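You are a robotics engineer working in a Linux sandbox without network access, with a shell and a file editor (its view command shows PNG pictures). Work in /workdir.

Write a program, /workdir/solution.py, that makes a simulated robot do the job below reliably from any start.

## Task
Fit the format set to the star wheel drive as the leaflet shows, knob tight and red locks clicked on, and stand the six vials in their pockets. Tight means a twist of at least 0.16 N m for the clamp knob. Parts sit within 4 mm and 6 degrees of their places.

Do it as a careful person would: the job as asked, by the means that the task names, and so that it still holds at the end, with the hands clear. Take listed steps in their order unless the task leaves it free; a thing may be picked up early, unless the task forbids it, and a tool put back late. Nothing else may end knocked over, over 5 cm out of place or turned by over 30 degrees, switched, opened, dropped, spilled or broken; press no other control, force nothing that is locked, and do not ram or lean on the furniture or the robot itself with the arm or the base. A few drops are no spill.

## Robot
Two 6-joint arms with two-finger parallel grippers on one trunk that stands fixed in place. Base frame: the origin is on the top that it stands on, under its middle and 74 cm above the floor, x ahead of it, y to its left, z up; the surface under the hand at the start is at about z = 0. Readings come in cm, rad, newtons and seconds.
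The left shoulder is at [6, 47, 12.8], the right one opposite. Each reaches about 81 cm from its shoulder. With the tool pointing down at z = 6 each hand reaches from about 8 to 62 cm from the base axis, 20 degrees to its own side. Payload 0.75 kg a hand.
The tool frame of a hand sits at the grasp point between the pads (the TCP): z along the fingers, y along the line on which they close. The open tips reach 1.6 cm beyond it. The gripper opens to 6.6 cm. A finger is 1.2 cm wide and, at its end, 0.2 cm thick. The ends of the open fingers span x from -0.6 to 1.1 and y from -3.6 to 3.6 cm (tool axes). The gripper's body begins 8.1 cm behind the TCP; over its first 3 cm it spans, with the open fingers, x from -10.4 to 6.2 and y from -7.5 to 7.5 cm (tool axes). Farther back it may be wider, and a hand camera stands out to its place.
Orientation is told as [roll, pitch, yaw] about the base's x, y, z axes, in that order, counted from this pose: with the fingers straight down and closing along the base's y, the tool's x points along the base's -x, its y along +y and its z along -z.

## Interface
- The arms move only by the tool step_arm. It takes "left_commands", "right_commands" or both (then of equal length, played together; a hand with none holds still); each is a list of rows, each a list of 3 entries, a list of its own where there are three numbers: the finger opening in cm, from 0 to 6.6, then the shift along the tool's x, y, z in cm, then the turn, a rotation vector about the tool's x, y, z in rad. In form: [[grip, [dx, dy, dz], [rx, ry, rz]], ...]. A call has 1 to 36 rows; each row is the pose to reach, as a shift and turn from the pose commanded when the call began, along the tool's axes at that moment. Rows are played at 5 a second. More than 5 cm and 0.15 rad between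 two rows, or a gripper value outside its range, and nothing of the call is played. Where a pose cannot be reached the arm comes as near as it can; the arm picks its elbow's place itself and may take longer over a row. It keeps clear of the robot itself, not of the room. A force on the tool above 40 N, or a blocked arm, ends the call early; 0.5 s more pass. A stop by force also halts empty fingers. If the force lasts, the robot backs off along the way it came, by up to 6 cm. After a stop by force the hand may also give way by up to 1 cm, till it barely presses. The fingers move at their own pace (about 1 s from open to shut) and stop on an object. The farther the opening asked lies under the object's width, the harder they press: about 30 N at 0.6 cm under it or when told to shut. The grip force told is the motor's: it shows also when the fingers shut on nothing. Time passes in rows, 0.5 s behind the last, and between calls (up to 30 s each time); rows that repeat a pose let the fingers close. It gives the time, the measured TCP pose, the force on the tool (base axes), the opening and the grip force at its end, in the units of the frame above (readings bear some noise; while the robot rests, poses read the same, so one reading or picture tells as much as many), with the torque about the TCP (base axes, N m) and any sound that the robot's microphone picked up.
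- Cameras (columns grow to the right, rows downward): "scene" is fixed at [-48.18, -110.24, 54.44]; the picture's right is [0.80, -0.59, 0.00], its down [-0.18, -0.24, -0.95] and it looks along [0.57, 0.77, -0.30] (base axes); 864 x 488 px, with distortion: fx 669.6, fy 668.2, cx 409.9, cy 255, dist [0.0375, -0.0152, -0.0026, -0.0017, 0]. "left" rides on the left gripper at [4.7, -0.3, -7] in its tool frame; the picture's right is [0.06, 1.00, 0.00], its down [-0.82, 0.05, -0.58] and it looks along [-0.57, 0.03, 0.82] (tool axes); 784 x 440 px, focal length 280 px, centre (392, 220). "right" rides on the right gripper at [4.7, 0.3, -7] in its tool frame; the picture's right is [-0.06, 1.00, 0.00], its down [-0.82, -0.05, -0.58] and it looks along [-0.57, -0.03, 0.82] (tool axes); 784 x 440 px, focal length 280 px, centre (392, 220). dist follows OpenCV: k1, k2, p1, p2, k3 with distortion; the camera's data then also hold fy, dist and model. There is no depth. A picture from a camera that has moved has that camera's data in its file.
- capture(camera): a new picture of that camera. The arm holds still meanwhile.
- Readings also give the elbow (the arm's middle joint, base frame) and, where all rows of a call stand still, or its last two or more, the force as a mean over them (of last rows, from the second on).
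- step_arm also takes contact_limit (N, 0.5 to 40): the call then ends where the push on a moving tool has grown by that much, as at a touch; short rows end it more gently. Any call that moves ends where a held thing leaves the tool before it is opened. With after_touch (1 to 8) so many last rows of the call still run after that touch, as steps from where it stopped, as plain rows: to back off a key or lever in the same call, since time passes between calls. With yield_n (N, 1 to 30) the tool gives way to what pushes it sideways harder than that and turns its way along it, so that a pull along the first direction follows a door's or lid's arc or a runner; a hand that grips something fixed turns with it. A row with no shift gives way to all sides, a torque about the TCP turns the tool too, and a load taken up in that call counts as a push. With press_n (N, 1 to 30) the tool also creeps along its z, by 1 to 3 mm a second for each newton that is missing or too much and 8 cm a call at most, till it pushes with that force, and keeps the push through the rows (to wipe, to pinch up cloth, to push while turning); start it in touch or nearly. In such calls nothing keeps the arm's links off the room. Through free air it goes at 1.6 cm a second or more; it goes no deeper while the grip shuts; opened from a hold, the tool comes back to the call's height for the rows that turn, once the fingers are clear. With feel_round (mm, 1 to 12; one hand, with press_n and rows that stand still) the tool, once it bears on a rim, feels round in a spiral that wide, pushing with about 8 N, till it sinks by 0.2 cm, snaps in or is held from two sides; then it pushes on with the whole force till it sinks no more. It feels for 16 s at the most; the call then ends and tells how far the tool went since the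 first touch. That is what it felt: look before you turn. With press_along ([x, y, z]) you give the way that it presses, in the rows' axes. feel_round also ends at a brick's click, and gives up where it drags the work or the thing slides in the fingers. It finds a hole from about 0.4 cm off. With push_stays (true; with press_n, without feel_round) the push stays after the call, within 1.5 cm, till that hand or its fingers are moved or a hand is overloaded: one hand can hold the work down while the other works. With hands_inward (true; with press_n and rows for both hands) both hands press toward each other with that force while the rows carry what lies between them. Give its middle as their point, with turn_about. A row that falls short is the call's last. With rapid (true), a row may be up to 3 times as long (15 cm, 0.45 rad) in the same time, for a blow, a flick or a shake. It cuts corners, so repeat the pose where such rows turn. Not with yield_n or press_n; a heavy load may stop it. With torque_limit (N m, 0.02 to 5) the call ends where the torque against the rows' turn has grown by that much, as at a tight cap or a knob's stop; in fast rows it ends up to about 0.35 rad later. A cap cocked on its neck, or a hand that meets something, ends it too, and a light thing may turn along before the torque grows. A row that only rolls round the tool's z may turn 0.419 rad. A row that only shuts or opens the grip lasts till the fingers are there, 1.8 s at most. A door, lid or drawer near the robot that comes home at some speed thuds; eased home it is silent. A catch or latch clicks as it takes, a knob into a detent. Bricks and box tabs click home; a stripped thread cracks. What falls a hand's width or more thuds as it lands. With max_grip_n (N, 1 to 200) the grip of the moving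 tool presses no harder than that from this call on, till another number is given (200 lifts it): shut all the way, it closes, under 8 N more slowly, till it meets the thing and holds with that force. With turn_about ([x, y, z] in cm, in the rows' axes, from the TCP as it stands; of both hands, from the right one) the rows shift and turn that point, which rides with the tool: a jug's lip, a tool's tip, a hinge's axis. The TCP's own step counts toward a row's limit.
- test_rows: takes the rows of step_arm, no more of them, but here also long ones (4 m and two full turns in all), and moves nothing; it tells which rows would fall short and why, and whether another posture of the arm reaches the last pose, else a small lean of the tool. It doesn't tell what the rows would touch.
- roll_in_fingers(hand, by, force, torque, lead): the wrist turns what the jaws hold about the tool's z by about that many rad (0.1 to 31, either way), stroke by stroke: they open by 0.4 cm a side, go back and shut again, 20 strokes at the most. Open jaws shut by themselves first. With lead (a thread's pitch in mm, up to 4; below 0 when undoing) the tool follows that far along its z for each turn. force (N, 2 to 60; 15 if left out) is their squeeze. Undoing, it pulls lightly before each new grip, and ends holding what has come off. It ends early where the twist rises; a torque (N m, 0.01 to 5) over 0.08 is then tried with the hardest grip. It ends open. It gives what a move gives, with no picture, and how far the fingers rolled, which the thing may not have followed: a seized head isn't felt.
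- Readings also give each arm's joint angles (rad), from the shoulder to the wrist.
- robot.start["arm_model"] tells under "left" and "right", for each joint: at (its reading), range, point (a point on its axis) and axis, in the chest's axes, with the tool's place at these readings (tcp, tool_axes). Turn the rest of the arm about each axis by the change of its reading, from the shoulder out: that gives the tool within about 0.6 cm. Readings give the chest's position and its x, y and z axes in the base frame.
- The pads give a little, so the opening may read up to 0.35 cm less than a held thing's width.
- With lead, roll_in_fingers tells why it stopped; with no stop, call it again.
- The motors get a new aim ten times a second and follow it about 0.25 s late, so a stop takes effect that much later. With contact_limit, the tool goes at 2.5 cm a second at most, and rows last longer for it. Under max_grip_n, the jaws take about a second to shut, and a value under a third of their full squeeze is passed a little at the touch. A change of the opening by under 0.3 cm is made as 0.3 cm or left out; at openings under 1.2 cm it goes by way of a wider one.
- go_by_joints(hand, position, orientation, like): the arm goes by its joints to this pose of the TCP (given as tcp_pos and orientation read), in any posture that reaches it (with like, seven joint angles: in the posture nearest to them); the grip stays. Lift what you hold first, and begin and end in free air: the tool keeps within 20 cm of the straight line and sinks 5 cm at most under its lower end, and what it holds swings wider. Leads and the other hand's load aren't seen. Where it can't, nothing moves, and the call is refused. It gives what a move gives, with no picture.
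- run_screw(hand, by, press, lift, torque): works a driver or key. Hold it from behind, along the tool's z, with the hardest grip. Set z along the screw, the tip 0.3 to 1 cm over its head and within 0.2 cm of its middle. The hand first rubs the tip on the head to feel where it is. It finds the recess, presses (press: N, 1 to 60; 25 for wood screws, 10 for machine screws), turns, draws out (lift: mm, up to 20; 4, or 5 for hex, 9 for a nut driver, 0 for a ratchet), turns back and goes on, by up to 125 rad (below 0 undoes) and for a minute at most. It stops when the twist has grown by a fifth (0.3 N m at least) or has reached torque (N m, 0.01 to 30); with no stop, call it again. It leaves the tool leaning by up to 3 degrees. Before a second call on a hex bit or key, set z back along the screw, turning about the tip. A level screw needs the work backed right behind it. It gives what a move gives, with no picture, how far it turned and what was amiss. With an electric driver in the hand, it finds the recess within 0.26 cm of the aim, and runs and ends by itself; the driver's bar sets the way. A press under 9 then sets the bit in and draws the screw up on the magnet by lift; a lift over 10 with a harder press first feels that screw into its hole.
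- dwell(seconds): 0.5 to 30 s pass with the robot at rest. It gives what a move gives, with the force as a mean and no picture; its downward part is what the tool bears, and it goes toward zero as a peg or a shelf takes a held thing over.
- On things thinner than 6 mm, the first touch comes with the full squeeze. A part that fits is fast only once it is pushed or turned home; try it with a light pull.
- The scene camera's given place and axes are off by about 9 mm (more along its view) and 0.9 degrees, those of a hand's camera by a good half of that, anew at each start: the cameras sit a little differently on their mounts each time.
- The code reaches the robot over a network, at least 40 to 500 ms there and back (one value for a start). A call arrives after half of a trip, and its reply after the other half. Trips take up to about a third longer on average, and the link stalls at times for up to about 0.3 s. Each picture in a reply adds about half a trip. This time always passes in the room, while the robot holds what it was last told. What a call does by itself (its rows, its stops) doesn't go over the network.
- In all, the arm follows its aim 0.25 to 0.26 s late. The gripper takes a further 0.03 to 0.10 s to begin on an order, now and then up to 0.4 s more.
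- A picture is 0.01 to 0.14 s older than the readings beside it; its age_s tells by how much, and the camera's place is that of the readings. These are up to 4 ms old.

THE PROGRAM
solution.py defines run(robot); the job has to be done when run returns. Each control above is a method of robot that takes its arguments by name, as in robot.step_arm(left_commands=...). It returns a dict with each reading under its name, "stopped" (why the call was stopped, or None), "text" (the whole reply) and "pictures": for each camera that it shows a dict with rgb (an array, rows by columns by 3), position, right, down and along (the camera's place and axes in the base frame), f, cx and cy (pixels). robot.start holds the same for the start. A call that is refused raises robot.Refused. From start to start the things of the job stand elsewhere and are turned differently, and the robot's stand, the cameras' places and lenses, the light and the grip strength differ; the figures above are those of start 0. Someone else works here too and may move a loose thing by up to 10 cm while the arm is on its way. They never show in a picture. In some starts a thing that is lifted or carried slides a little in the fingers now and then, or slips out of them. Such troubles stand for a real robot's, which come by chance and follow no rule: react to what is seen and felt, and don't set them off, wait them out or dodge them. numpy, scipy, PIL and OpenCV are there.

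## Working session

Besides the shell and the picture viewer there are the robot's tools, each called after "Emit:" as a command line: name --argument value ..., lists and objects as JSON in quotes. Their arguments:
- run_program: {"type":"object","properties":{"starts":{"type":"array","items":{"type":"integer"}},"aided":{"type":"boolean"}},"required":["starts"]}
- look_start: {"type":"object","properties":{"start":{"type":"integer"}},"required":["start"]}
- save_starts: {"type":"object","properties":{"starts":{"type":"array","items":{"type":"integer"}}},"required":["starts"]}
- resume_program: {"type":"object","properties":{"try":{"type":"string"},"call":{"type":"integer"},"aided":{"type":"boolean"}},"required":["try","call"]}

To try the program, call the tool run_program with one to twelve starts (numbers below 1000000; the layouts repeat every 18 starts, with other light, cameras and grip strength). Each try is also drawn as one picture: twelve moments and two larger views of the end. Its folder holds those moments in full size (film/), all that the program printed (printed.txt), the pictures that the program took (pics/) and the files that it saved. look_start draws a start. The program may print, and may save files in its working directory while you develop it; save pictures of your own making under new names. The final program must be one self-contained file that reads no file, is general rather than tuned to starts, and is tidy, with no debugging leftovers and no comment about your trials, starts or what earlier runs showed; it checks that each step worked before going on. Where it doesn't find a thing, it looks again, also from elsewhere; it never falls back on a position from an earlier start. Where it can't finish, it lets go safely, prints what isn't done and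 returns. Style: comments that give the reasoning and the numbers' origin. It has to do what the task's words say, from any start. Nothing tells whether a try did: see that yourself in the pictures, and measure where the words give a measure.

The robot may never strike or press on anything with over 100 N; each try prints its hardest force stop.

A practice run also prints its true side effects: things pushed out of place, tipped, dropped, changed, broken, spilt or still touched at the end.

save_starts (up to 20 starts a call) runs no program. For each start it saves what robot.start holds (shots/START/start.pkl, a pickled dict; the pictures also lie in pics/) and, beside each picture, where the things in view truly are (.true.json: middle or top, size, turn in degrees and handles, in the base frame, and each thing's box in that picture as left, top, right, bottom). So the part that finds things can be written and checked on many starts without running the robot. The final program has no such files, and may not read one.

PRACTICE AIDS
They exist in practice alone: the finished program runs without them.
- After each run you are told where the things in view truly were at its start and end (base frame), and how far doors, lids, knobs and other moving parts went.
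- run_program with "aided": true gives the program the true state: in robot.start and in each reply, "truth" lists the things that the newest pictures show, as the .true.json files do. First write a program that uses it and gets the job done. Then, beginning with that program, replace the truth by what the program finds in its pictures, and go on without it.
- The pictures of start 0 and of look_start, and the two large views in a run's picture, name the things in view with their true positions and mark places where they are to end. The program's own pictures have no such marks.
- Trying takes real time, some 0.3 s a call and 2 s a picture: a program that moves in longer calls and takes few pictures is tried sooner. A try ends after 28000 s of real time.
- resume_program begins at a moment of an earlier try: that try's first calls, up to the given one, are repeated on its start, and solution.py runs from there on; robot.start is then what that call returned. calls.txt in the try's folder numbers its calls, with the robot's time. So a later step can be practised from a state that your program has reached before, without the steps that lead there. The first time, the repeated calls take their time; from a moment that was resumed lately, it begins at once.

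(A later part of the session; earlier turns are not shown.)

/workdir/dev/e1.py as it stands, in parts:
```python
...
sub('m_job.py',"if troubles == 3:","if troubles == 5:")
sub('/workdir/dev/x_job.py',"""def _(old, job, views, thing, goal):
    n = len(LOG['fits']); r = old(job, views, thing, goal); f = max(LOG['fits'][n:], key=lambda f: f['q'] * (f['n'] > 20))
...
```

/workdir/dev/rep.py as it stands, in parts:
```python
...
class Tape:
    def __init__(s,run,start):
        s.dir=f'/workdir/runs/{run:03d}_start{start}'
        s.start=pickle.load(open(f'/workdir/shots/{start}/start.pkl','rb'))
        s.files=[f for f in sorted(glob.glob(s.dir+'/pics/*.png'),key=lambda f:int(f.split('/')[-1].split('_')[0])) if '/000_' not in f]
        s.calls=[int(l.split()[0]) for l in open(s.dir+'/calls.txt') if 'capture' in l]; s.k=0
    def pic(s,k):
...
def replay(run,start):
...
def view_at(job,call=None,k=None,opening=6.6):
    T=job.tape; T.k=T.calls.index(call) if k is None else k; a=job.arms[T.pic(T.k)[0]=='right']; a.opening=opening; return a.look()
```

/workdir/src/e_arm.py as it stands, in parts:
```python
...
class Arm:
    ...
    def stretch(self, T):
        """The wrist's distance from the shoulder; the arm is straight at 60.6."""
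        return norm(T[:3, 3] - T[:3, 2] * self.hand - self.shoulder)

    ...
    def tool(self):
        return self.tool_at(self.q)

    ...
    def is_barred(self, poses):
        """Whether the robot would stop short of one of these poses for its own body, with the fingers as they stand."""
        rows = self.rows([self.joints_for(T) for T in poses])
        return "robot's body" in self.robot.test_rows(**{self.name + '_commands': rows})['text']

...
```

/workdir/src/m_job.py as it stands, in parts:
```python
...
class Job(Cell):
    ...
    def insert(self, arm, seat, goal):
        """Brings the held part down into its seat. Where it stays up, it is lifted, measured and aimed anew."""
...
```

```bash
cd /workdir && cat src/i_travel.py src/h_plan.py
```

```text
# ---------------------------------------------------------------- getting about

SAFE_HEIGHT = 11.5   # a cm over the fitted knob, the highest thing but the leaflet


def carried_points(arm):
    """The points of the hand and of what it holds."""
    points = hand_points(round(min(max(arm.opening, arm.grip), OPEN), 1))
    if arm.load:
        skin = apply(arm.hold, arm.load.kind.skin)
        points = np.vstack([points, np.c_[skin, np.zeros(len(skin))]])
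    return points


def aloft(arm, T, floor, radius=np.inf):
    """T raised until all that the hand carries is above floor, and drawn in to radius from the waist.

    Where the arm couldn't hold the tool like that, it is tipped about the TCP.
    """
    out = (T[:3, 3] - arm.shoulder) * [1, 1, 0]
    pull = out * min(radius / norm(out) - 1, 0)
    points = carried_points(arm)[:, :3]
    for tip in sorted(np.arange(-0.8, 0.81, 0.1), key=abs):
        U = nudge(T, np.r_[pull, tip * np.cross(out, UP) / norm(out)])
        U = lifted(U, max(floor - apply(U, points)[:, 2].min(), 0))
        if arm.reaches(U, 58.8):
            return U
    return None


def way_to(arm, bodies, goal, rise=0.0):
    """Joints for a clear way to goal: rise cm up, then over everything, and down. None if there is none."""
    points = carried_points(arm)
    # A joint that was left at the end of its range comes off it first.
    begin = withdrawn(arm.tool_at(np.clip(arm.q, arm.limits[:, 0] + 0.15, arm.limits[:, 1] - 0.15)), rise)
    up = arm.line(arm.tool, begin) + [arm.joints_for(begin)] if rise else []

    def is_clear(path, room):
        return all(arm.elbow_is_clear(q, 1.0) and (clearances(bodies, arm.tool_at(q), points) > room).all() for q in path)

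    def room_at(T, wanted):
        """Where the hand begins or ends too near to something, it is enough that it comes no nearer."""
        return np.minimum(clearances(bodies, T, points) - 0.15, wanted)

    step = gap(goal, begin)
    if (norm(step[:2]) < SLIDE and norm(step[3:]) < 0.6
            and is_clear(arm.line(begin, goal, 1.0), room_at(begin, room_at(goal, 0.1)))):
        return up + arm.line(begin, goal, 1.5)
    for floor, radius in [(SAFE_HEIGHT + extra, r) for extra in (0, 3, 6, 12) for r in (np.inf, 50, 42, 33)]:
        stops = [aloft(arm, begin, floor), aloft(arm, begin, floor, radius),
                 aloft(arm, goal, floor, radius), aloft(arm, goal, floor)]
        if any(T is None for T in stops):
            continue
        joints = [arm.joints_for(T) for T in stops]
        over = [q for a, b in zip(joints, joints[1:]) if norm(a - b) > 0.001 for q in arm.swing(a, b)]
        climb, descent = arm.line(begin, stops[0], 3.0), arm.line(stops[3], goal, 3.0)
        if (is_clear(over, room_at(stops[0], room_at(stops[3], 0.6)))
                and is_clear(climb, room_at(begin, 0)) and is_clear(descent, room_at(goal, 0))):
            return up + climb + over + descent
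    return None


def viewpoint(arm, target, distance, yaw, tilt, row=110):
    """The tool's pose for a picture that shows target in that row of its middle column."""
    R = tool_turn(yaw, tilt)
    ray = R @ arm.mount()[:3, :3] @ np.array([0, (row - 220) / 280, 1])
    return pose(np.asarray(target) - ray / norm(ray) * distance - R @ arm.mount()[:3, 3], R)


def stand_off(arm, bodies, T, floor):
    """A pose 8 cm back along the fingers, or else straight up, and above floor: from there the camera sees what lies at T."""
    for back in (T @ pose([0, 0, -8]), lifted(T, 8)):
        raised = aloft(arm, back, floor)
        if raised is not None and clearances(bodies, raised, hand_points(OPEN)).min() > 0:
            return raised
    return lifted(T, 5)


class Lookout:
    """Chooses high viewpoints from which given spots on the table can be seen well."""

    def __init__(self, bench, samples):
        """samples holds a view of each arm with open fingers: it tells which pixels they cover."""
        self.bench, self.dice = bench, np.random.default_rng(0)
        spots = np.array([[x, y, 1] for x in np.arange(-14, 80, 2.5) for y in np.arange(-66, 68, 2.5)])
        room = np.min([prism.distance(apply(body.back, spots)) for body in bench.fixtures()[1:] for prism in body.prisms], 0)
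        self.spots = spots[bench.on_table(spots, 1) & (room > 1)]
        self.outlooks = [(view.arm, T, self.covered(view, T @ view.arm.mount()))
                         for view in samples for T in self.poses(view.arm)]

    def poses(self, arm):
        bodies = self.bench.fixtures()
        for bearing in -arm.side * np.arange(-0.25, 1.8, 0.25):
            for radius, height in ((20, 24), (30, 24), (38, 24), (45, 20)):
                for turn in np.arange(-2.4, 2.5, 0.8):
                    for tilt in (0, 0.35):
                        T = pose([*arm.shoulder[:2] + polar(radius, bearing)[0], height], tool_turn(bearing + turn, tilt))
                        if arm.reaches(T) and clearances(bodies, T, hand_points(OPEN)).min() > 2.5:
                            yield T

    def covered(self, view, camera):
        """The spots that a camera sees with 2 cm around them, steeply, and at 6 pixels a cm or more."""
        view = copy.copy(view)
        view.camera = camera
        to = self.spots - view.eye
        good = (norm(to, axis=1) < 46) & (-to[:, 2] > 0.62 * norm(to, axis=1))
        for margin in ([2, 0, 0], [-2, 0, 0], [0, 2, 0], [0, -2, 0]):
            good &= view.shows(view.project(self.spots + margin))
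        good[good] = self.bench.in_sight(self.spots[good], view.eye)
        return good

    def plan(self, wanted, most, earlier=()):
        """Up to most outlooks that see the most of the wanted spots, in an order with short ways.

        They keep 8 cm from the earlier views, so that what was hidden there comes into sight. A third of
        the outlooks is left out by chance, so that no search goes just like the last one.
        """
        fresh = [o for o in self.outlooks
                 if self.dice.random() > 1 / 3 and all(norm(o[1][:3, 3] - view.tool[:3, 3]) > 8 for view in earlier)]
        left, chosen = wanted.copy(), []
        while fresh and len(chosen) < most:
            # Of equal ones, the nearest to the spots is the best.
            arm, T, covered = max(fresh, key=lambda o: (1 - norm(self.spots[left & o[2]] - o[1][:3, 3], axis=1) / 150).sum())
            if (left & covered).sum() < max(1, wanted.sum() // 200):
                break
            chosen.append((arm, T))
            left &= ~covered
        return sorted(chosen, key=lambda c: (c[0].side, c[0].side * c[0].joints_for(c[1])[0]))


# ---------------------------------------------------------------- choosing grasps

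STEP = np.radians(15)
HAND_SPAN = 14     # nothing that stands farther than this from a part is in the hand's way
SLIDE = 8          # a shorter move goes straight and low, where there is room


def grasp(kind, yaw, tilt):
    """The tool's pose in the part's frame. Only the last cm of the fingers touches, around x = 0.3.

    An upright knob is taken on the tool's axis, so that the wrist can turn it.
    """
    R = tool_turn(yaw, tilt)
    pad = np.array([0.0 if kind is KNOB and abs(tilt) < 0.01 else 0.3, 0, FINGER_TIP - kind.depth])
    hold = 0.7 if by_boss(kind, tilt) else kind.hold
    if abs(tilt) < 1 and kind in (RING, WASHER, WHEEL, GUIDE):
        # On a flat part, the lower corner of a tilted fingertip must not reach deeper than a level one.
        hold += max((R @ (pad - [x, 0, FINGER_TIP]))[2] for x in (-0.2, 0.85)) - kind.depth
    # A guide is taken at that place on its arc where the fingers close squarely across it.
    along = GUIDE_CIRCLE * (rz(off_centre(kind, yaw))[:, 0] - [1, 0, 0])
    return pose(UP * hold + along - R @ pad, R)


def off_centre(kind, yaw):
    return wrap(yaw - pi / 2, pi) * (kind is GUIDE)


def by_boss(kind, tilt):
    """A knob that stands on its head is taken by the boss."""
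    return kind is KNOB and abs(tilt) > 2


def grip_width(kind, tilt):
    return 2.25 if by_boss(kind, tilt) else kind.width


def jaw_opening(kind, tilt):
    """Wide enough for a part that is 5 mm off, or a knob taken across its lobes."""
    return min(OPEN, grip_width(kind, tilt) + (1.6 if kind is KNOB else 1.1))


def withdrawn(T, height):
    """The tool's pose so much higher. Beside the mast it goes back along the fingers, to keep off the rim of its foot."""
    return T @ pose([0, 0, height / min(T[2, 2], -0.5)]) if norm(T[:2, 3]) < 10.5 else lifted(T, height)


def pose_cost(arm, bodies, T, opening, rise, graze):
    """How awkward it is to come down to T from rise cm above.

    It is infinite where the arm can't, or where the hand would cut deeper than graze into anything.
    """
    if T[2, 2] > -0.5 or abs(T[2, 1]) > 0.6 or not arm.reaches(T) or not arm.reaches(withdrawn(T, rise), 58.6):
        return np.inf
    gaps = clearances(bodies, T, hand_points(opening))
    if gaps.min() < -graze or any(norm(gap(T, B)[:3]) < 3 and norm(gap(T, B)[3:]) < 0.07 for B in arm.barred):
        return np.inf
    q = arm.joints_for(T)
    strain = (max(arm.stretch(lifted(T, rise)) - 52, 0) / 5) ** 2 + q[3] ** 2 + (q[5] / 2.2) ** 2 + max(0.8 - q[4], 0) * 4
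    return strain + 6 * np.exp(-gaps[1:] / 0.35).sum() + 0.5 * np.exp(-gaps[1:] / 1.2).sum()


class Move:
    """One arm takes a part with the grasp (yaw, tilt) and brings it to the pose goal."""

    def __init__(self, cost, thing, arm, yaw, tilt, goal):
        self.cost, self.thing, self.arm, self.goal = cost, thing, arm, goal
        self.grasp = grasp(thing.kind, yaw, tilt)
        self.width, self.opening = grip_width(thing.kind, tilt), jaw_opening(thing.kind, tilt)


def cheapest(moves):
    return min(filter(None, moves), key=lambda move: move.cost, default=None)


class Planner:
    """Weighs the ways to bring one part somewhere, with the table as it is now.

    After a failure the costs are shaken by up to whim, so that the next try goes another way, and the
    fingers may graze things by a few mm.
    If the part is set down, then beyond the hand's span from the parts in shunned.
    """

    # Tilts of the fingers against the part's axis; those past 50 degrees serve to turn a part over.
    TILTS = np.radians(np.arange(-170, 181, 10))

    def __init__(self, arms, bench, thing, whim=0, shunned=()):
        self.arms, self.bench, self.thing, self.kind = arms, bench, thing, thing.kind
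        self.whim, self.dice, self.shunned = whim, np.random.default_rng(whim), shunned
        self.bodies = bench.bodies(without=thing)
        self.known = {}
        # By the robot's body only a narrow fan of directions is free: after each refusal, a round part gets new ones.
        self.grips = self.kind.grips + (0 if self.kind.period else STEP / 3 * sum(len(arm.barred) for arm in arms))

    def costs(self, arm, X, tilt, rise):
        """The cost of each direction of the grasp, for the part at X."""
        key = arm.name, X.tobytes(), tilt, rise
            opening = jaw_opening(self.kind, tilt)
            costs = np.array([pose_cost(arm, self.bodies, X @ grasp(self.kind, yaw, tilt), opening, rise, 0.03 * self.whim)
                              for yaw in self.grips])
            if self.kind is KNOB and not by_boss(KNOB, tilt):
                # Every other direction meets two lobes head on: that will do for carrying, but not for turning.
                costs[1::2] += 0.5 if tilt else np.inf
            self.known[key] = costs + self.whim * self.dice.random(len(costs))

    def move(self, X, goal, seat=None):
        """The best single move from X to goal, or None. The goal may be turned as the part's symmetry allows.

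        Into a seat the fingers tilt by 40 degrees at most, and not at all for the knob.
        """
        rise, most_tilt = (seat.top + 0.8 - goal[2, 3], 0.7 * (self.kind is not KNOB)) if seat else (4.0, pi)
        # A guide that is held off its middle may swing down. So it is only slid like that, till all else has failed.
        anywhere = not seat and (norm(gap(goal, X)[:3]) < SLIDE and norm(gap(goal, X)[3:]) < 0.3 or self.whim > 2)
        lever = abs(off_centre(self.kind, self.grips)) * (6 if anywhere else 1e6)
        best, grips = None, self.grips
        turns = grips[:, None] - grips
        alike = abs(wrap(turns, self.kind.period or STEP)) < 1e-6
        # Upright fingers hold best; a part that lies over needs them tilted anyway.
        tilt_cost = 3.0 if max(lean_of(X), lean_of(goal)) < 0.8 else 0.0
        for tilt in sorted(self.TILTS[abs(self.TILTS) <= most_tilt], key=abs):
            base = tilt_cost * tilt ** 2
            for arm in self.arms:
                if best and base > best.cost:
                    return best
                taking = self.costs(arm, X, tilt, 5.0) + np.where(lever < 99, lever, np.inf)
                if taking.min() == np.inf:
                    continue
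                total = np.where(alike, base + taking[:, None] + self.costs(arm, goal, tilt, rise), np.inf)
                # All else being equal, the wrist had better roll little between the two places.
                total = total + 0.1 * abs(wrap(heading(goal[:3, 0]) - heading(X[:3, 0]) - turns))
                i, j = np.unravel_index(total.argmin(), total.shape)
                if total[i, j] < (best.cost if best else np.inf):
                    best = Move(total[i, j], self.thing, arm, grips[i], tilt, goal @ pose(R=rz(-turns[i, j])))
        return best

    def to_seat(self, seat):
        return self.move(self.thing.X, seat.X, seat)

    def free_places(self):
        """Places on the bare table with room for the part and the fingers, 5 cm apart, within easy reach first."""
        grid = np.array([[x, y, 0.5] for x in np.arange(8, 60, 1.5) for y in np.arange(-45, 45, 1.5)])
        room = np.min([prism.distance(apply(body.back, grid)) - body.room for body in self.bodies for prism in body.prisms], 0)
        need = 4.0 if self.kind is GUIDE else self.kind.radius + 1.2
        places = []
        for k in np.argsort(-room):
            if (room[k] > need and self.bench.on_table(grid[k], 8) and not self.bench.behind_drive(grid[k])
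                    and all(norm(grid[k] - t.middle) > HAND_SPAN for t in self.shunned)
                    and all(norm(grid[k] - grid[j]) > 5 for j in places)):
                places.append(k)
        places.sort(key=lambda k: norm(grid[k] - self.bench.drive[:3, 3]) - 4 * min(room[k] - need, 5))
        return grid[places] * [1, 1, 0]

    def spare_place(self, arm):
        """A good pose on the table nearby for the part in this arm's fingers, turned just as it is held."""
        turn = pose(R=arm.held[:3, :3])
        goals = [pose(place - UP * self.kind.lowest(turn)[2]) @ turn for place in self.free_places()]
        costs = [pose_cost(arm, self.bodies, X @ inv(arm.hold), min(arm.width + 1.1, OPEN), 3.0, 0.3)
                 + 0.1 * norm(X[:3, 3] - arm.held[:3, 3]) for X in goals]
        if min(costs, default=np.inf) == np.inf:
            raise Trouble('there is no place to set it down')
        return goals[np.argmin(costs)]

    def has_room(self, X, room=1.0):
        skin = np.c_[self.kind.skin, np.zeros(len(self.kind.skin))]
        return clearances(self.bodies, X, skin)[1:].min() > room

    def via(self, turns, onward):
        """The best move to a free place, in one of these turns, from which onward(pose) finds a next move."""
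        moves = []
        for place in self.free_places():
            for R in turns:
                Y = pose(place - R @ UP * self.kind.height / 2 * [1, 1, 0] - UP * self.kind.lowest(pose(R=R))[2], R)
                first = self.has_room(Y) and self.move(self.thing.X, Y)
                second = first and onward(Y)
                if second:
                    first.cost += second.cost
                    moves.append(first)
            if len(moves) >= 6:
                break
        return cheapest(moves)

    def slide(self):
        """The best short move of a guide to where the fingers get at its middle much better, or None."""
        def middle_cost(Y):
            middle = abs(off_centre(GUIDE, GUIDE.grips)) < 0.01
            return min(self.costs(arm, Y, tilt, 5.0)[middle].min() for arm in self.arms for tilt in (-0.35, 0, 0.35))

        X, moves = self.thing.X, []
        for length, turn in ((3, 0), (5, 0), (5, -0.25), (5, 0.25), (7, 0)) if middle_cost(X) > 6 else ():
            for shift in circle(length, n=12):
                halfway, Y = (nudge(X, np.r_[shift, 0, 0, 0, turn] * s) for s in (0.5, 1))
                move = (self.bench.on_table(Y[:3, 3], 8) and self.has_room(Y) and self.has_room(halfway, 0.3)
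                        and middle_cost(Y) < middle_cost(X) / 2 and self.move(X, Y))
                if move:
                    move.cost += middle_cost(Y) + 5     # 5 is about what it then costs to set it in
                    moves.append(move)
        return cheapest(moves)

    def stopover(self, seat):
        """A move to the table that brings the part nearer to being fitted, or None.

        One move turns a part by about 100 degrees at most, so one that stands on its head is laid down first.
        """
        yaws = [rz(k * pi / 6) for k in range(12)]
        move = self.via(yaws if self.kind is GUIDE else yaws[:1], lambda Y: self.move(Y, seat.X, seat))
        if self.kind is GUIDE:
            return cheapest([move, self.slide()])
        if move or pi / 2 not in self.kind.leans:
            return move
        return self.via([R @ ry(pi / 2) @ rz(pi / 6) for R in yaws], lambda Y: self.move(Y, pose([*Y[:2, 3], 0])))
```

```bash
cd /workdir/dev && cat > /tmp/q301.py <<'E'
import sys; sys.path.insert(0,'/workdir/dev')
from rep import *
job=replay(34,301)
for a in job.arms: print(a.name,a.errors[:6],a.limits[5],a.limits[3])
for c in (436,441,446,448,457,462,467,471):
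    v=view_at(job,c); print(c,v.arm.name,v.q,v.tool[:3,3])
E
python3 /tmp/q301.py; grep -n "def spun_like" -A8 ../src/*.py
```

```text
left [-0.022  0.009 -0.004  0.041 -0.015  0.03 ] [-3.054  3.054] [-3.054  3.054]
right [-0.006  0.001  0.009  0.002  0.002 -0.068] [-3.054  3.054] [-3.054  3.054]
436 right [ 1.445  0.837  0.901 -0.04   1.046  0.209] [14.932 14.977  4.532]
441 right [ 0.825  0.42   1.499 -0.211  0.923  0.734] [ 43.686 -11.562   8.814]
446 right [ 0.839  0.437  1.534 -0.258  0.867  0.78 ] [ 43.597 -11.398   7.177]
448 right [ 1.485  0.59   1.611 -1.31   0.135  1.419] [14.277 13.695  4.265]
457 right [ 1.454  0.67   1.016 -0.045  1.094  0.205] [14.09  12.425 10.322]
462 right [ 1.435  0.888  0.791 -0.031  1.095  0.184] [15.569 16.126  5.018]
467 right [ 0.834  0.416  1.5   -0.219  0.939  0.743] [ 43.259 -11.539   8.885]
471 right [ 0.833  0.447  1.532 -0.238  0.864  0.773] [ 43.619 -11.387   6.723]
../src/g_find.py:20:def spun_like(X, other):
../src/g_find.py-21-    """X, turned about its axis as the other pose is."""
../src/g_find.py-22-    return X @ pose(R=rz(heading((inv(X) @ other)[:3, 0])))
../src/g_find.py-23-
../src/g_find.py-24-
../src/g_find.py-25-def turned_like(kind, X, other):
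../src/g_find.py-26-    """X, turned about its axis as near to the other pose as the part's symmetry allows."""
../src/g_find.py-27-    angle = heading((inv(X) @ other)[:3, 0])
../src/g_find.py-28-    return X @ pose(R=rz(angle - wrap(angle, kind.period) if kind.period else angle))
```

```bash
cd /workdir/dev && cat > /tmp/q307.py <<'E'
import sys; sys.path.insert(0,'/workdir/dev')
from rep import *
job=replay(34,307)
T=job.tape
calls=[l.split() for l in open(T.dir+'/calls.txt')]
print([c[0] for c in calls if c[3]=='test_rows'])
for k,c in enumerate(T.calls):
    if c>480:
        v=view_at(job,c); print(c,T.files[k].split('/')[-1],v.q.round(2),v.tool[:3,3].round(1),round(v.arm.stretch(v.tool),1))
E
python3 /tmp/q307.py
```

```text
['71', '90', '119', '134', '161', '186', '209', '229', '298', '318', '344', '368', '392', '416', '440', '463', '488', '516', '543', '569', '595', '640', '660']
483 531_right.png [ 0.93  0.52  1.12 -0.04  1.14  0.09] [40.7 -1.6 14.9] 54.3
485 533_right.png [ 0.68  0.12  1.95 -0.09  1.74 -0.24] [ 25.4 -33.7  12. ] 38.8
490 538_right.png [ 0.66  0.03  2.17 -0.11  1.63 -0.25] [ 22.2 -37.5   9.8] 33.5
496 545_right.png [ 1.22  0.83  0.78 -0.66  1.49 -1.68] [37.1  2.7 12.1] 58.2
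503 552_right.png [ 1.22  0.86  0.89 -0.68  1.38 -1.57] [37.3  2.5  6.9] 57.1
511 560_right.png [ 1.31  0.8   0.8  -0.66  1.55 -1.6 ] [32.   3.9 12.9] 58.0
513 562_right.png [ 0.05  0.07  1.81  0.02  1.44 -0.24] [ 38.9 -44.9  13.4] 41.8
518 567_right.png [ 0.06  0.06  1.95 -0.01  1.3  -0.22] [ 37.5 -45.4  10.2] 38.7
524 573_right.png [ 1.11  0.75  0.78 -0.15  1.62 -1.58] [32.9  0.8 12.3] 58.2
531 581_right.png [ 1.11  0.77  0.9  -0.13  1.47 -1.54] [33.   1.   7.3] 56.9
538 588_right.png [ 1.13  0.65  0.86 -0.14  1.54 -1.55] [31.9  1.3 15.2] 57.4
540 590_right.png [0.16 0.51 1.16 0.02 1.31 0.09] [ 58.1 -38.   13.7] 53.6
545 595_right.png [ 0.16  0.57  1.18 -0.    1.22  0.08] [ 59.3 -38.4   9.8] 53.3
550 600_right.png [ 0.75  0.58  1.08  0.16  1.39 -1.17] [42.5 -8.3 12. ] 54.8
557 607_right.png [ 0.75  0.6   1.22  0.18  1.23 -1.18] [42.3 -8.5  7.2] 52.9
564 615_right.png [ 0.72  0.54  1.05  0.18  1.47 -1.19] [42.8 -9.7 15.2] 55.2
566 617_right.png [ 0.34  0.42  1.3  -0.03  1.27  0.29] [ 53.6 -30.5  13.8] 51.6
571 622_right.png [ 0.34  0.48  1.31 -0.04  1.18  0.3 ] [ 55.1 -30.4  10.5] 51.5
576 627_right.png [ 0.83  0.35  1.46  0.05  1.16 -0.29] [ 37.9 -10.4  12.2] 48.9
583 634_right.png [ 0.83  0.41  1.54  0.06  1.01 -0.28] [ 38.1 -10.2   7.1] 47.4
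589 640_right.png [ 0.83  0.29  1.46  0.05  1.21 -0.26] [ 37.5 -11.5  14.9] 49.0
592 643_right.png [0.12 0.5  1.3  0.39 0.95 2.3 ] [ 61.4 -33.8  12.4] 51.6
597 649_right.png [0.17 0.65 1.12 0.36 0.95 2.36] [ 64.7 -31.    9.9] 54.2
604 656_right.png [ 0.99  0.11  1.88 -0.14  0.65 -2.9 ] [32.9 -9.  12.3] 40.5
619 672_right.png [ 1.01  0.19  1.98 -0.21  0.44 -2.8 ] [32.1 -8.5  7.1] 38.1
625 678_right.png [0.16 0.64 1.22 0.51 0.79 2.23] [ 65.4 -30.2   8.9] 52.8
634 687_right.png [0.14 0.72 0.82 0.29 1.37 2.19] [ 63.4 -33.2  13.8] 57.7
637 691_right.png [ 0.05  0.58  1.3   0.67  0.78 -1.1 ] [ 65.6 -35.   10.6] 51.6
642 696_right.png [ 0.11  0.82  1.04  0.58  0.77 -0.98] [ 69.6 -31.7   5.2] 55.2
648 702_right.png [ 1.37  0.7   1.25 -0.35  2.   -0.54] [ 19.9 -11.1   8.2] 52.5
657 711_right.png [ 1.23 -0.05  1.93 -0.05  1.09  0.42] [ 19.  -13.   13.9] 39.2
662 716_right.png [ 1.21  0.04  1.96 -0.07  0.98  0.41] [ 20.3 -12.   10.3] 38.7
667 721_right.png [ 0.97  0.32  1.5  -0.04  1.16  0.4 ] [33.3 -8.4 12.4] 48.2
673 727_right.png [ 0.97  0.38  1.59 -0.06  1.01  0.42] [33.6 -8.4  7.2] 46.5
679 734_right.png [ 0.99  0.27  1.48 -0.06  1.23  0.43] [32.5 -8.9 14.9] 48.6
```

```bash
cd /workdir && python3 - <<'E'
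import cv2,glob,numpy as np
def pics(run,s):
    d=f'runs/{run:03d}_start{s}'
    fs=[f for f in sorted(glob.glob(d+'/pics/*.png'),key=lambda f:int(f.split('/')[-1].split('_')[0])) if '/000_' not in f]
    calls=[int(l.split()[0]) for l in open(d+'/calls.txt') if 'capture' in l]
    return dict(zip(calls,fs))
def mont(P,cs,name):
    ims=[]
    for c in cs:
        im=cv2.imread(P[c])[60:340,200:584]; im=cv2.resize(im,None,fx=1.3,fy=1.3,interpolation=cv2.INTER_CUBIC); cv2.putText(im,str(c),(5,25),0,0.8,(0,255,255),2); ims.append(im)
    cv2.imwrite(name,np.vstack([np.hstack(ims[i:i+3]) for i in range(0,len(ims),3)]))
mont(pics(34,301),[436,441,446,448,457,471],'/tmp/a.png')
mont(pics(34,307),[597,604,619,625,634,642],'/tmp/b.png')
E
sed -n 595,640p runs/034_start307/calls.txt | tr '\n' ';'
```

```text
595 1118.5 s test_rows;596 1120.2 s step_arm;597 1120.4 s capture;598 1122.8 s step_arm;599 1123.9 s step_arm;600 1125.1 s step_arm;601 1132.9 s step_arm;602 1138.4 s step_arm;603 1143.1 s step_arm;604 1143.3 s capture;605 1144.9 s step_arm;606 1146.4 s step_arm;607 1150.6 s step_arm;608 1152.1 s step_arm;609 1156.4 s step_arm;610 1164.3 s step_arm;611 1165.8 s step_arm;612 1170.1 s step_arm;613 1171.6 s step_arm;614 1175.8 s step_arm;615 1183.7 s step_arm;616 1185.2 s step_arm;617 1189.5 s step_arm;618 1197.4 s step_arm;619 1197.6 s capture;620 1199.8 s step_arm;621 1200.9 s step_arm;622 1208.5 s step_arm;623 1214.1 s step_arm;624 1219.1 s step_arm;625 1219.3 s capture;626 1221.0 s step_arm;627 1222.2 s step_arm;628 1223.3 s step_arm;629 1224.4 s step_arm;630 1226.9 s step_arm;631 1228.0 s step_arm;632 1229.3 s step_arm;633 1236.3 s step_arm;634 1236.5 s capture;635 1248.3 s step_arm;636 1250.0 s step_arm;637 1250.2 s capture;638 1251.7 s step_arm;639 1253.2 s step_arm;640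 1253.4 s test_rows;
```

View /tmp/a.png

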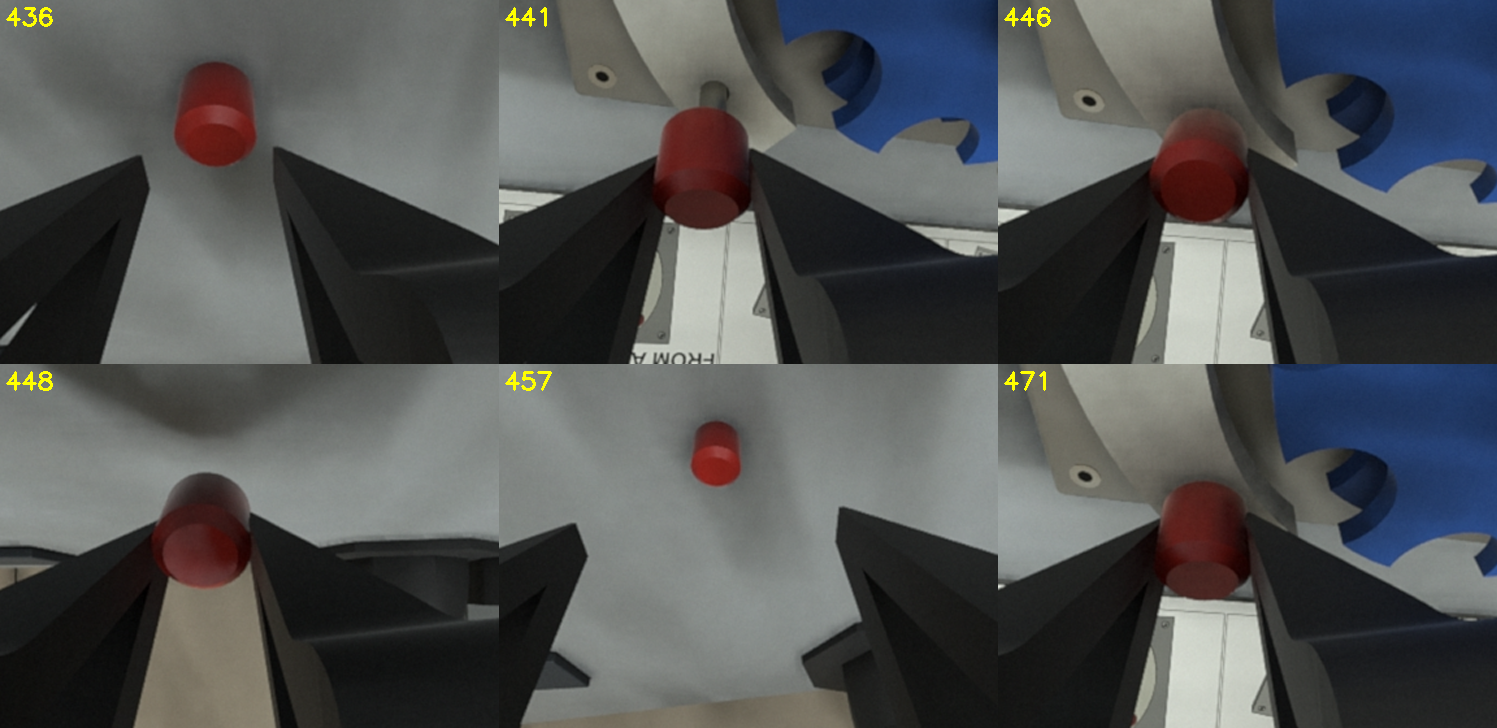

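View /tmp/b.png

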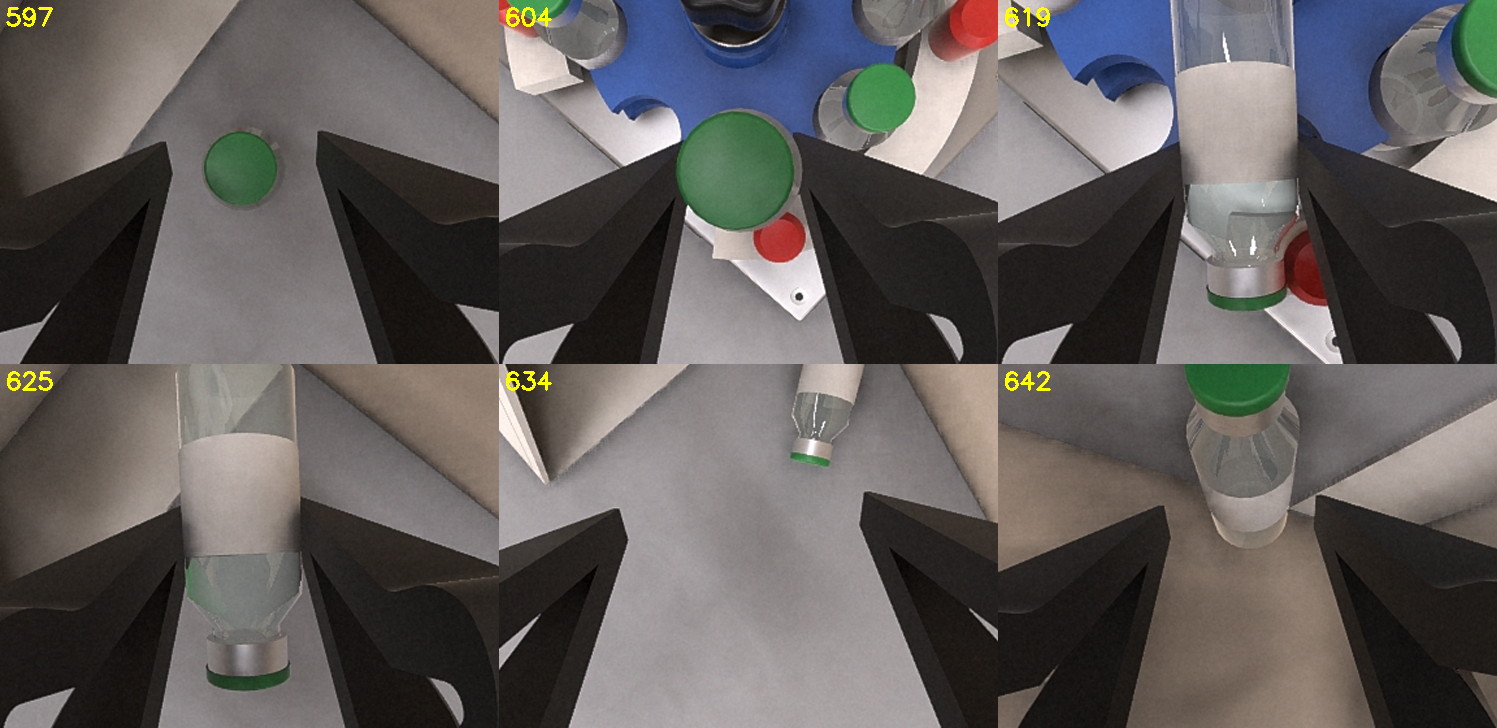

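```bash
cd /workdir && cat src/d_vision.py | sed -n 1,260p
```

```text
# ---------------------------------------------------------------- pictures

class View:
    """A hand camera's picture with the camera's corrected pose."""

    def __init__(self, picture, camera):
        self.rgb = np.ascontiguousarray(picture['rgb'])
        self.f, self.centre = picture['f'], np.array([picture['cx'], picture['cy']])
        self.camera = camera
        self.blocked = np.zeros(self.rgb.shape[:2], bool)

    @property
    def eye(self):
        return self.camera[:3, 3]

    @property
    @functools.lru_cache(4)
    def smooth(self):
        return cv2.GaussianBlur(self.rgb.astype(np.float32), (0, 0), 0.6)

    def block_fingers(self, tool, opening):
        """Marks the pixels that the hand's own fingers cover: they fill the lower corners."""
        mask = np.zeros(self.blocked.shape, np.uint8)
        for side in (-1, 1):
            corners = self.project(apply(tool, (FINGER_OUTLINE + [0, opening / 2, 0]) * [1, side, 1]))
            knuckle, tip_outer, tip_near, tip_far, root = corners
            down = tip_far + (root - tip_far) * 8
            outline = [knuckle + [side * 2000, -20], knuckle + [0, -12], knuckle, tip_outer, tip_near, tip_far,
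                       down, down + [side * 2000, 0]]
            cv2.fillPoly(mask, [np.round(outline).astype(np.int32)], 1)
        self.blocked = cv2.dilate(mask, np.ones((7, 7), np.uint8)) > 0

    def project(self, points):
        q = (np.asarray(points, float) - self.eye) @ self.camera[:3, :3]
        return q[..., :2] / np.maximum(q[..., 2:], 0.01) * self.f + self.centre

    def rays(self, pixels):
        xy = (np.asarray(pixels, float) - self.centre) / self.f
        return np.concatenate([xy, np.ones(xy.shape[:-1] + (1,))], -1) @ self.camera[:3, :3].T

    def on_plane(self, pixels, z):
        d = self.rays(pixels)
        return self.eye + d * (z - self.eye[2]) / np.minimum(d[..., 2:], -1e-3)

    def shows(self, pixels):
        """Which pixels lie in the picture and off the fingers."""
        u, v = np.moveaxis(np.round(np.clip(pixels, -9, 9999)).astype(int), -1, 0)
        rows, columns = self.blocked.shape
        inside = (u > 2) & (u < columns - 3) & (v > 2) & (v < rows - 3)
        return inside & ~self.blocked[np.clip(v, 0, rows - 1), np.clip(u, 0, columns - 1)]

    def trace(self, X, edges):
        """Where the edges of a model at X lie in the picture, and their normals there."""
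        points = apply(X, edges[..., :3])
        pixels = self.project(points)
        along = self.project(points + 0.01 * edges[..., 3:] @ X[:3, :3].T) - pixels
        along /= norm(along, axis=-1)[..., None] + 1e-12
        return pixels, along[..., ::-1] * [-1, 1]

    def sample(self, pixels):
        pixels = pixels.astype(np.float32)
        return cv2.remap(self.smooth, pixels[..., 0], pixels[..., 1], cv2.INTER_LINEAR,
                         borderMode=cv2.BORDER_REPLICATE)

    def find_edges(self, pixels, normals, spread):
        """How far along each normal the likeliest colour step lies, and its weight from 0 to 1."""
        s = np.arange(-2 * spread - 2.5, 2 * spread + 2.6, 0.5)
        line = pixels[:, None] + s[:, None] * normals[:, None]
        side = (normals[:, ::-1] * [-1, 1])[:, None]
        left, middle, right = (self.sample(line + k * side) for k in (-1, 0, 1))
        mean = (left + middle + right) / 3
        step = norm(mean[:, 4:] - mean[:, :-4], axis=2) / 2
        # A step that runs along the normal instead of across it belongs to another edge.
        step = np.maximum(step - 0.5 * norm(right - left, axis=2)[:, 2:-2] / 2, 0)
        a, b, c, s = step[:, :-2], step[:, 1:-1], step[:, 2:], s[3:-3]
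        score = np.where((b >= a) & (b > c), b / (b + 8) * np.exp(-0.5 * (s / spread) ** 2), 0)
        i, j = np.arange(len(pixels)), score.argmax(1)
        a, b, c = a[i, j], b[i, j], c[i, j]
        shift = s[j] + 0.5 * np.clip(0.5 * (a - c) / (a - 2 * b + c - 1e-9), -1, 1)
        # The cameras' grain makes steps of up to about 3 grey levels a pixel.
        return shift, np.where(score[i, j] > 0, b ** 2 / (b ** 2 + 16), 0)

    def coloured(self, ranges):
        """Which pixels have a colour in these ranges (see Kind), or lie next to one that has."""
        r, g, b = np.moveaxis((self.smooth + 1) / self.arm.grey, 2, 0)
        # The surroundings are the median over a third of the picture's height, with the fingers made grey.
        coarse = np.where(self.blocked, self.arm.grey[1], self.smooth[..., 1])[::8, ::8].astype(np.uint8)
        around = cv2.resize(cv2.medianBlur(coarse, 19), g.shape[::-1]) + 1.0
        values = np.dstack([(r + g + b) / 3, r / g, b / g, self.smooth[..., 1] / around])[..., :len(ranges)]
        mask = ((values > ranges[:, 0]) & (values < ranges[:, 1])).all(2) & ~self.blocked
        return cv2.dilate(mask.astype(np.uint8), np.ones((3, 3), np.uint8)) > 0

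    def indices(self, pixels):
        """Rows and columns for these pixels, and which of them show; the others get row and column 0."""
        seen = self.shows(pixels)
        u, v = np.moveaxis(np.round(pixels * seen[..., None]).astype(int), -1, 0)
        return (v, u), seen

    @functools.lru_cache(2)
    def edge_maps(self, slack):
        """For 8 normal directions: the strength of the best such edge within slack pixels, from 0 to 1."""
        image = cv2.GaussianBlur(self.smooth, (0, 0), 0.8)
        gx, gy = cv2.Sobel(image, -1, 1, 0) / 8, cv2.Sobel(image, -1, 0, 1) / 8
        kernel = cv2.getStructuringElement(cv2.MORPH_ELLIPSE, (2 * slack + 1,) * 2)
        maps = []
        for a in np.arange(8) * pi / 8:
            across = norm(gx * np.float32(cos(a)) + gy * np.float32(sin(a)), axis=2)
            along = norm(gy * np.float32(cos(a)) - gx * np.float32(sin(a)), axis=2)
            step = np.maximum(across - 2 * along, 0) * ~self.blocked
            maps.append(cv2.dilate((step ** 2 / (step ** 2 + 16)).astype(np.float32), kernel))
        return np.array(maps)


class Fit:
    """A model's pose X fitted to the edges in some views.

    sigma is how far the guess may be off (3 shifts, 3 turns, along axes). quality is the share of the
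    model's edge points that found an edge within a pixel, and info the pictures' own certainty.
    """

    def __init__(self, views, model, guess, sigma, screens=(), spreads=(4, 3, 2, 1.5, 1), start=None, axes=np.eye(3)):
        self.X = guess if start is None else start
        axes = np.kron(np.eye(2), axes)
        prior = axes @ np.diag(1 / np.asarray(sigma, float) ** 2) @ axes.T
        self.quality, self.count, self.info = 0.0, 0, np.zeros((6, 6))
        for k, spread in enumerate(spreads):
            if k in (0, len(spreads) - 2):
                edges = [visible_edges(model, self.X, view.eye, screens) for view in views]
            parts = [self._measure(view, e, spread) for view, e in zip(views, edges)]
            J, shift, weight = (np.concatenate(column) for column in zip(*parts))
            if len(shift) < 10:
                self.quality = 0.0
                return
            step = np.zeros(6)
            for _ in range(5):
                miss = shift - J @ step
                # Neighbouring points err together, so each counts as if it were 1 px off.
                w = weight / (1 + (miss / (0.6 * spread)) ** 2)
                self.info = J.T @ (J * w[:, None])
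                step = np.linalg.solve(self.info + prior, J.T @ (w * shift) + prior @ gap(guess, self.X))
            self.X = nudge(self.X, step)
            self.count = len(shift)
            self.quality = float(np.mean(weight * np.exp(-0.5 * ((shift - J @ step) / 0.7) ** 2)))

    def _measure(self, view, edges, spread):
        pixels, normals = view.trace(self.X, edges)
        k = view.shows(pixels)
        if not k.any():
            return np.zeros((0, 6)), np.zeros(0), np.zeros(0)
        pixels, normals, arms = pixels[k], normals[k], edges[k, :3] @ self.X[:3, :3].T
        depth = (arms + self.X[:3, 3] - view.eye) @ view.camera[:3, 2]
        pull = np.c_[normals * view.f, -(normals * (pixels - view.centre)).sum(1)] / depth[:, None]
        pull = pull @ view.camera[:3, :3].T
        return (np.c_[pull, np.cross(arms, pull)], *view.find_edges(pixels, normals, spread))


def outline_quality(view, model, X, screens):
    """Like a fit's quality, but only of those edges behind which the model doesn't go on."""
    edges, eye = visible_edges(model, X, view.eye, screens), apply(inv(X), view.eye)
    for prism in model:
        edges = edges[~prism.hides(edges[:, :3], 2 * edges[:, :3] - eye)]
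    pixels, normals = view.trace(X, edges)
    k = view.shows(pixels)
    if not k.any():
        return 0.0
    shift, weight = view.find_edges(pixels[k], normals[k], 1)
    return float(np.mean(weight * np.exp(-0.5 * (shift / 0.7) ** 2)))


def edge_scores(view, edges, poses, slack):
    """For each of many poses: the share of a model's edge points that meet an edge in the picture."""
    maps, scores = view.edge_maps(slack), []
    for batch in np.array_split(poses, len(poses) // 500 + 1):
        turned = batch[:, :3, :3].transpose(0, 2, 1)
        world = np.concatenate([edges[:, :3] @ turned + batch[:, None, :3, 3], edges[:, 3:] @ turned], 2)
        pixels, normals = view.trace(np.eye(4), world)
        index, seen = view.indices(pixels)
        way = np.round(np.arctan2(normals[..., 1], normals[..., 0]) / (pi / 8)).astype(int) % 8
        # A hidden point counts a little, about as much as one that meets an edge by chance.
        scores.append(np.where(seen, maps[(way, *index)], 0.3).mean(1))
    return np.concatenate(scores)


def best_places(view, model, poses, slack, keep):
    """Those of many poses at which the model meets most edges. The poses must show it from about the same side."""
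    poses = np.array(poses)
    scores = edge_scores(view, visible_edges(model, poses[len(poses) // 2], view.eye), poses, slack)
    return poses[np.argsort(-scores)[:keep]]
```

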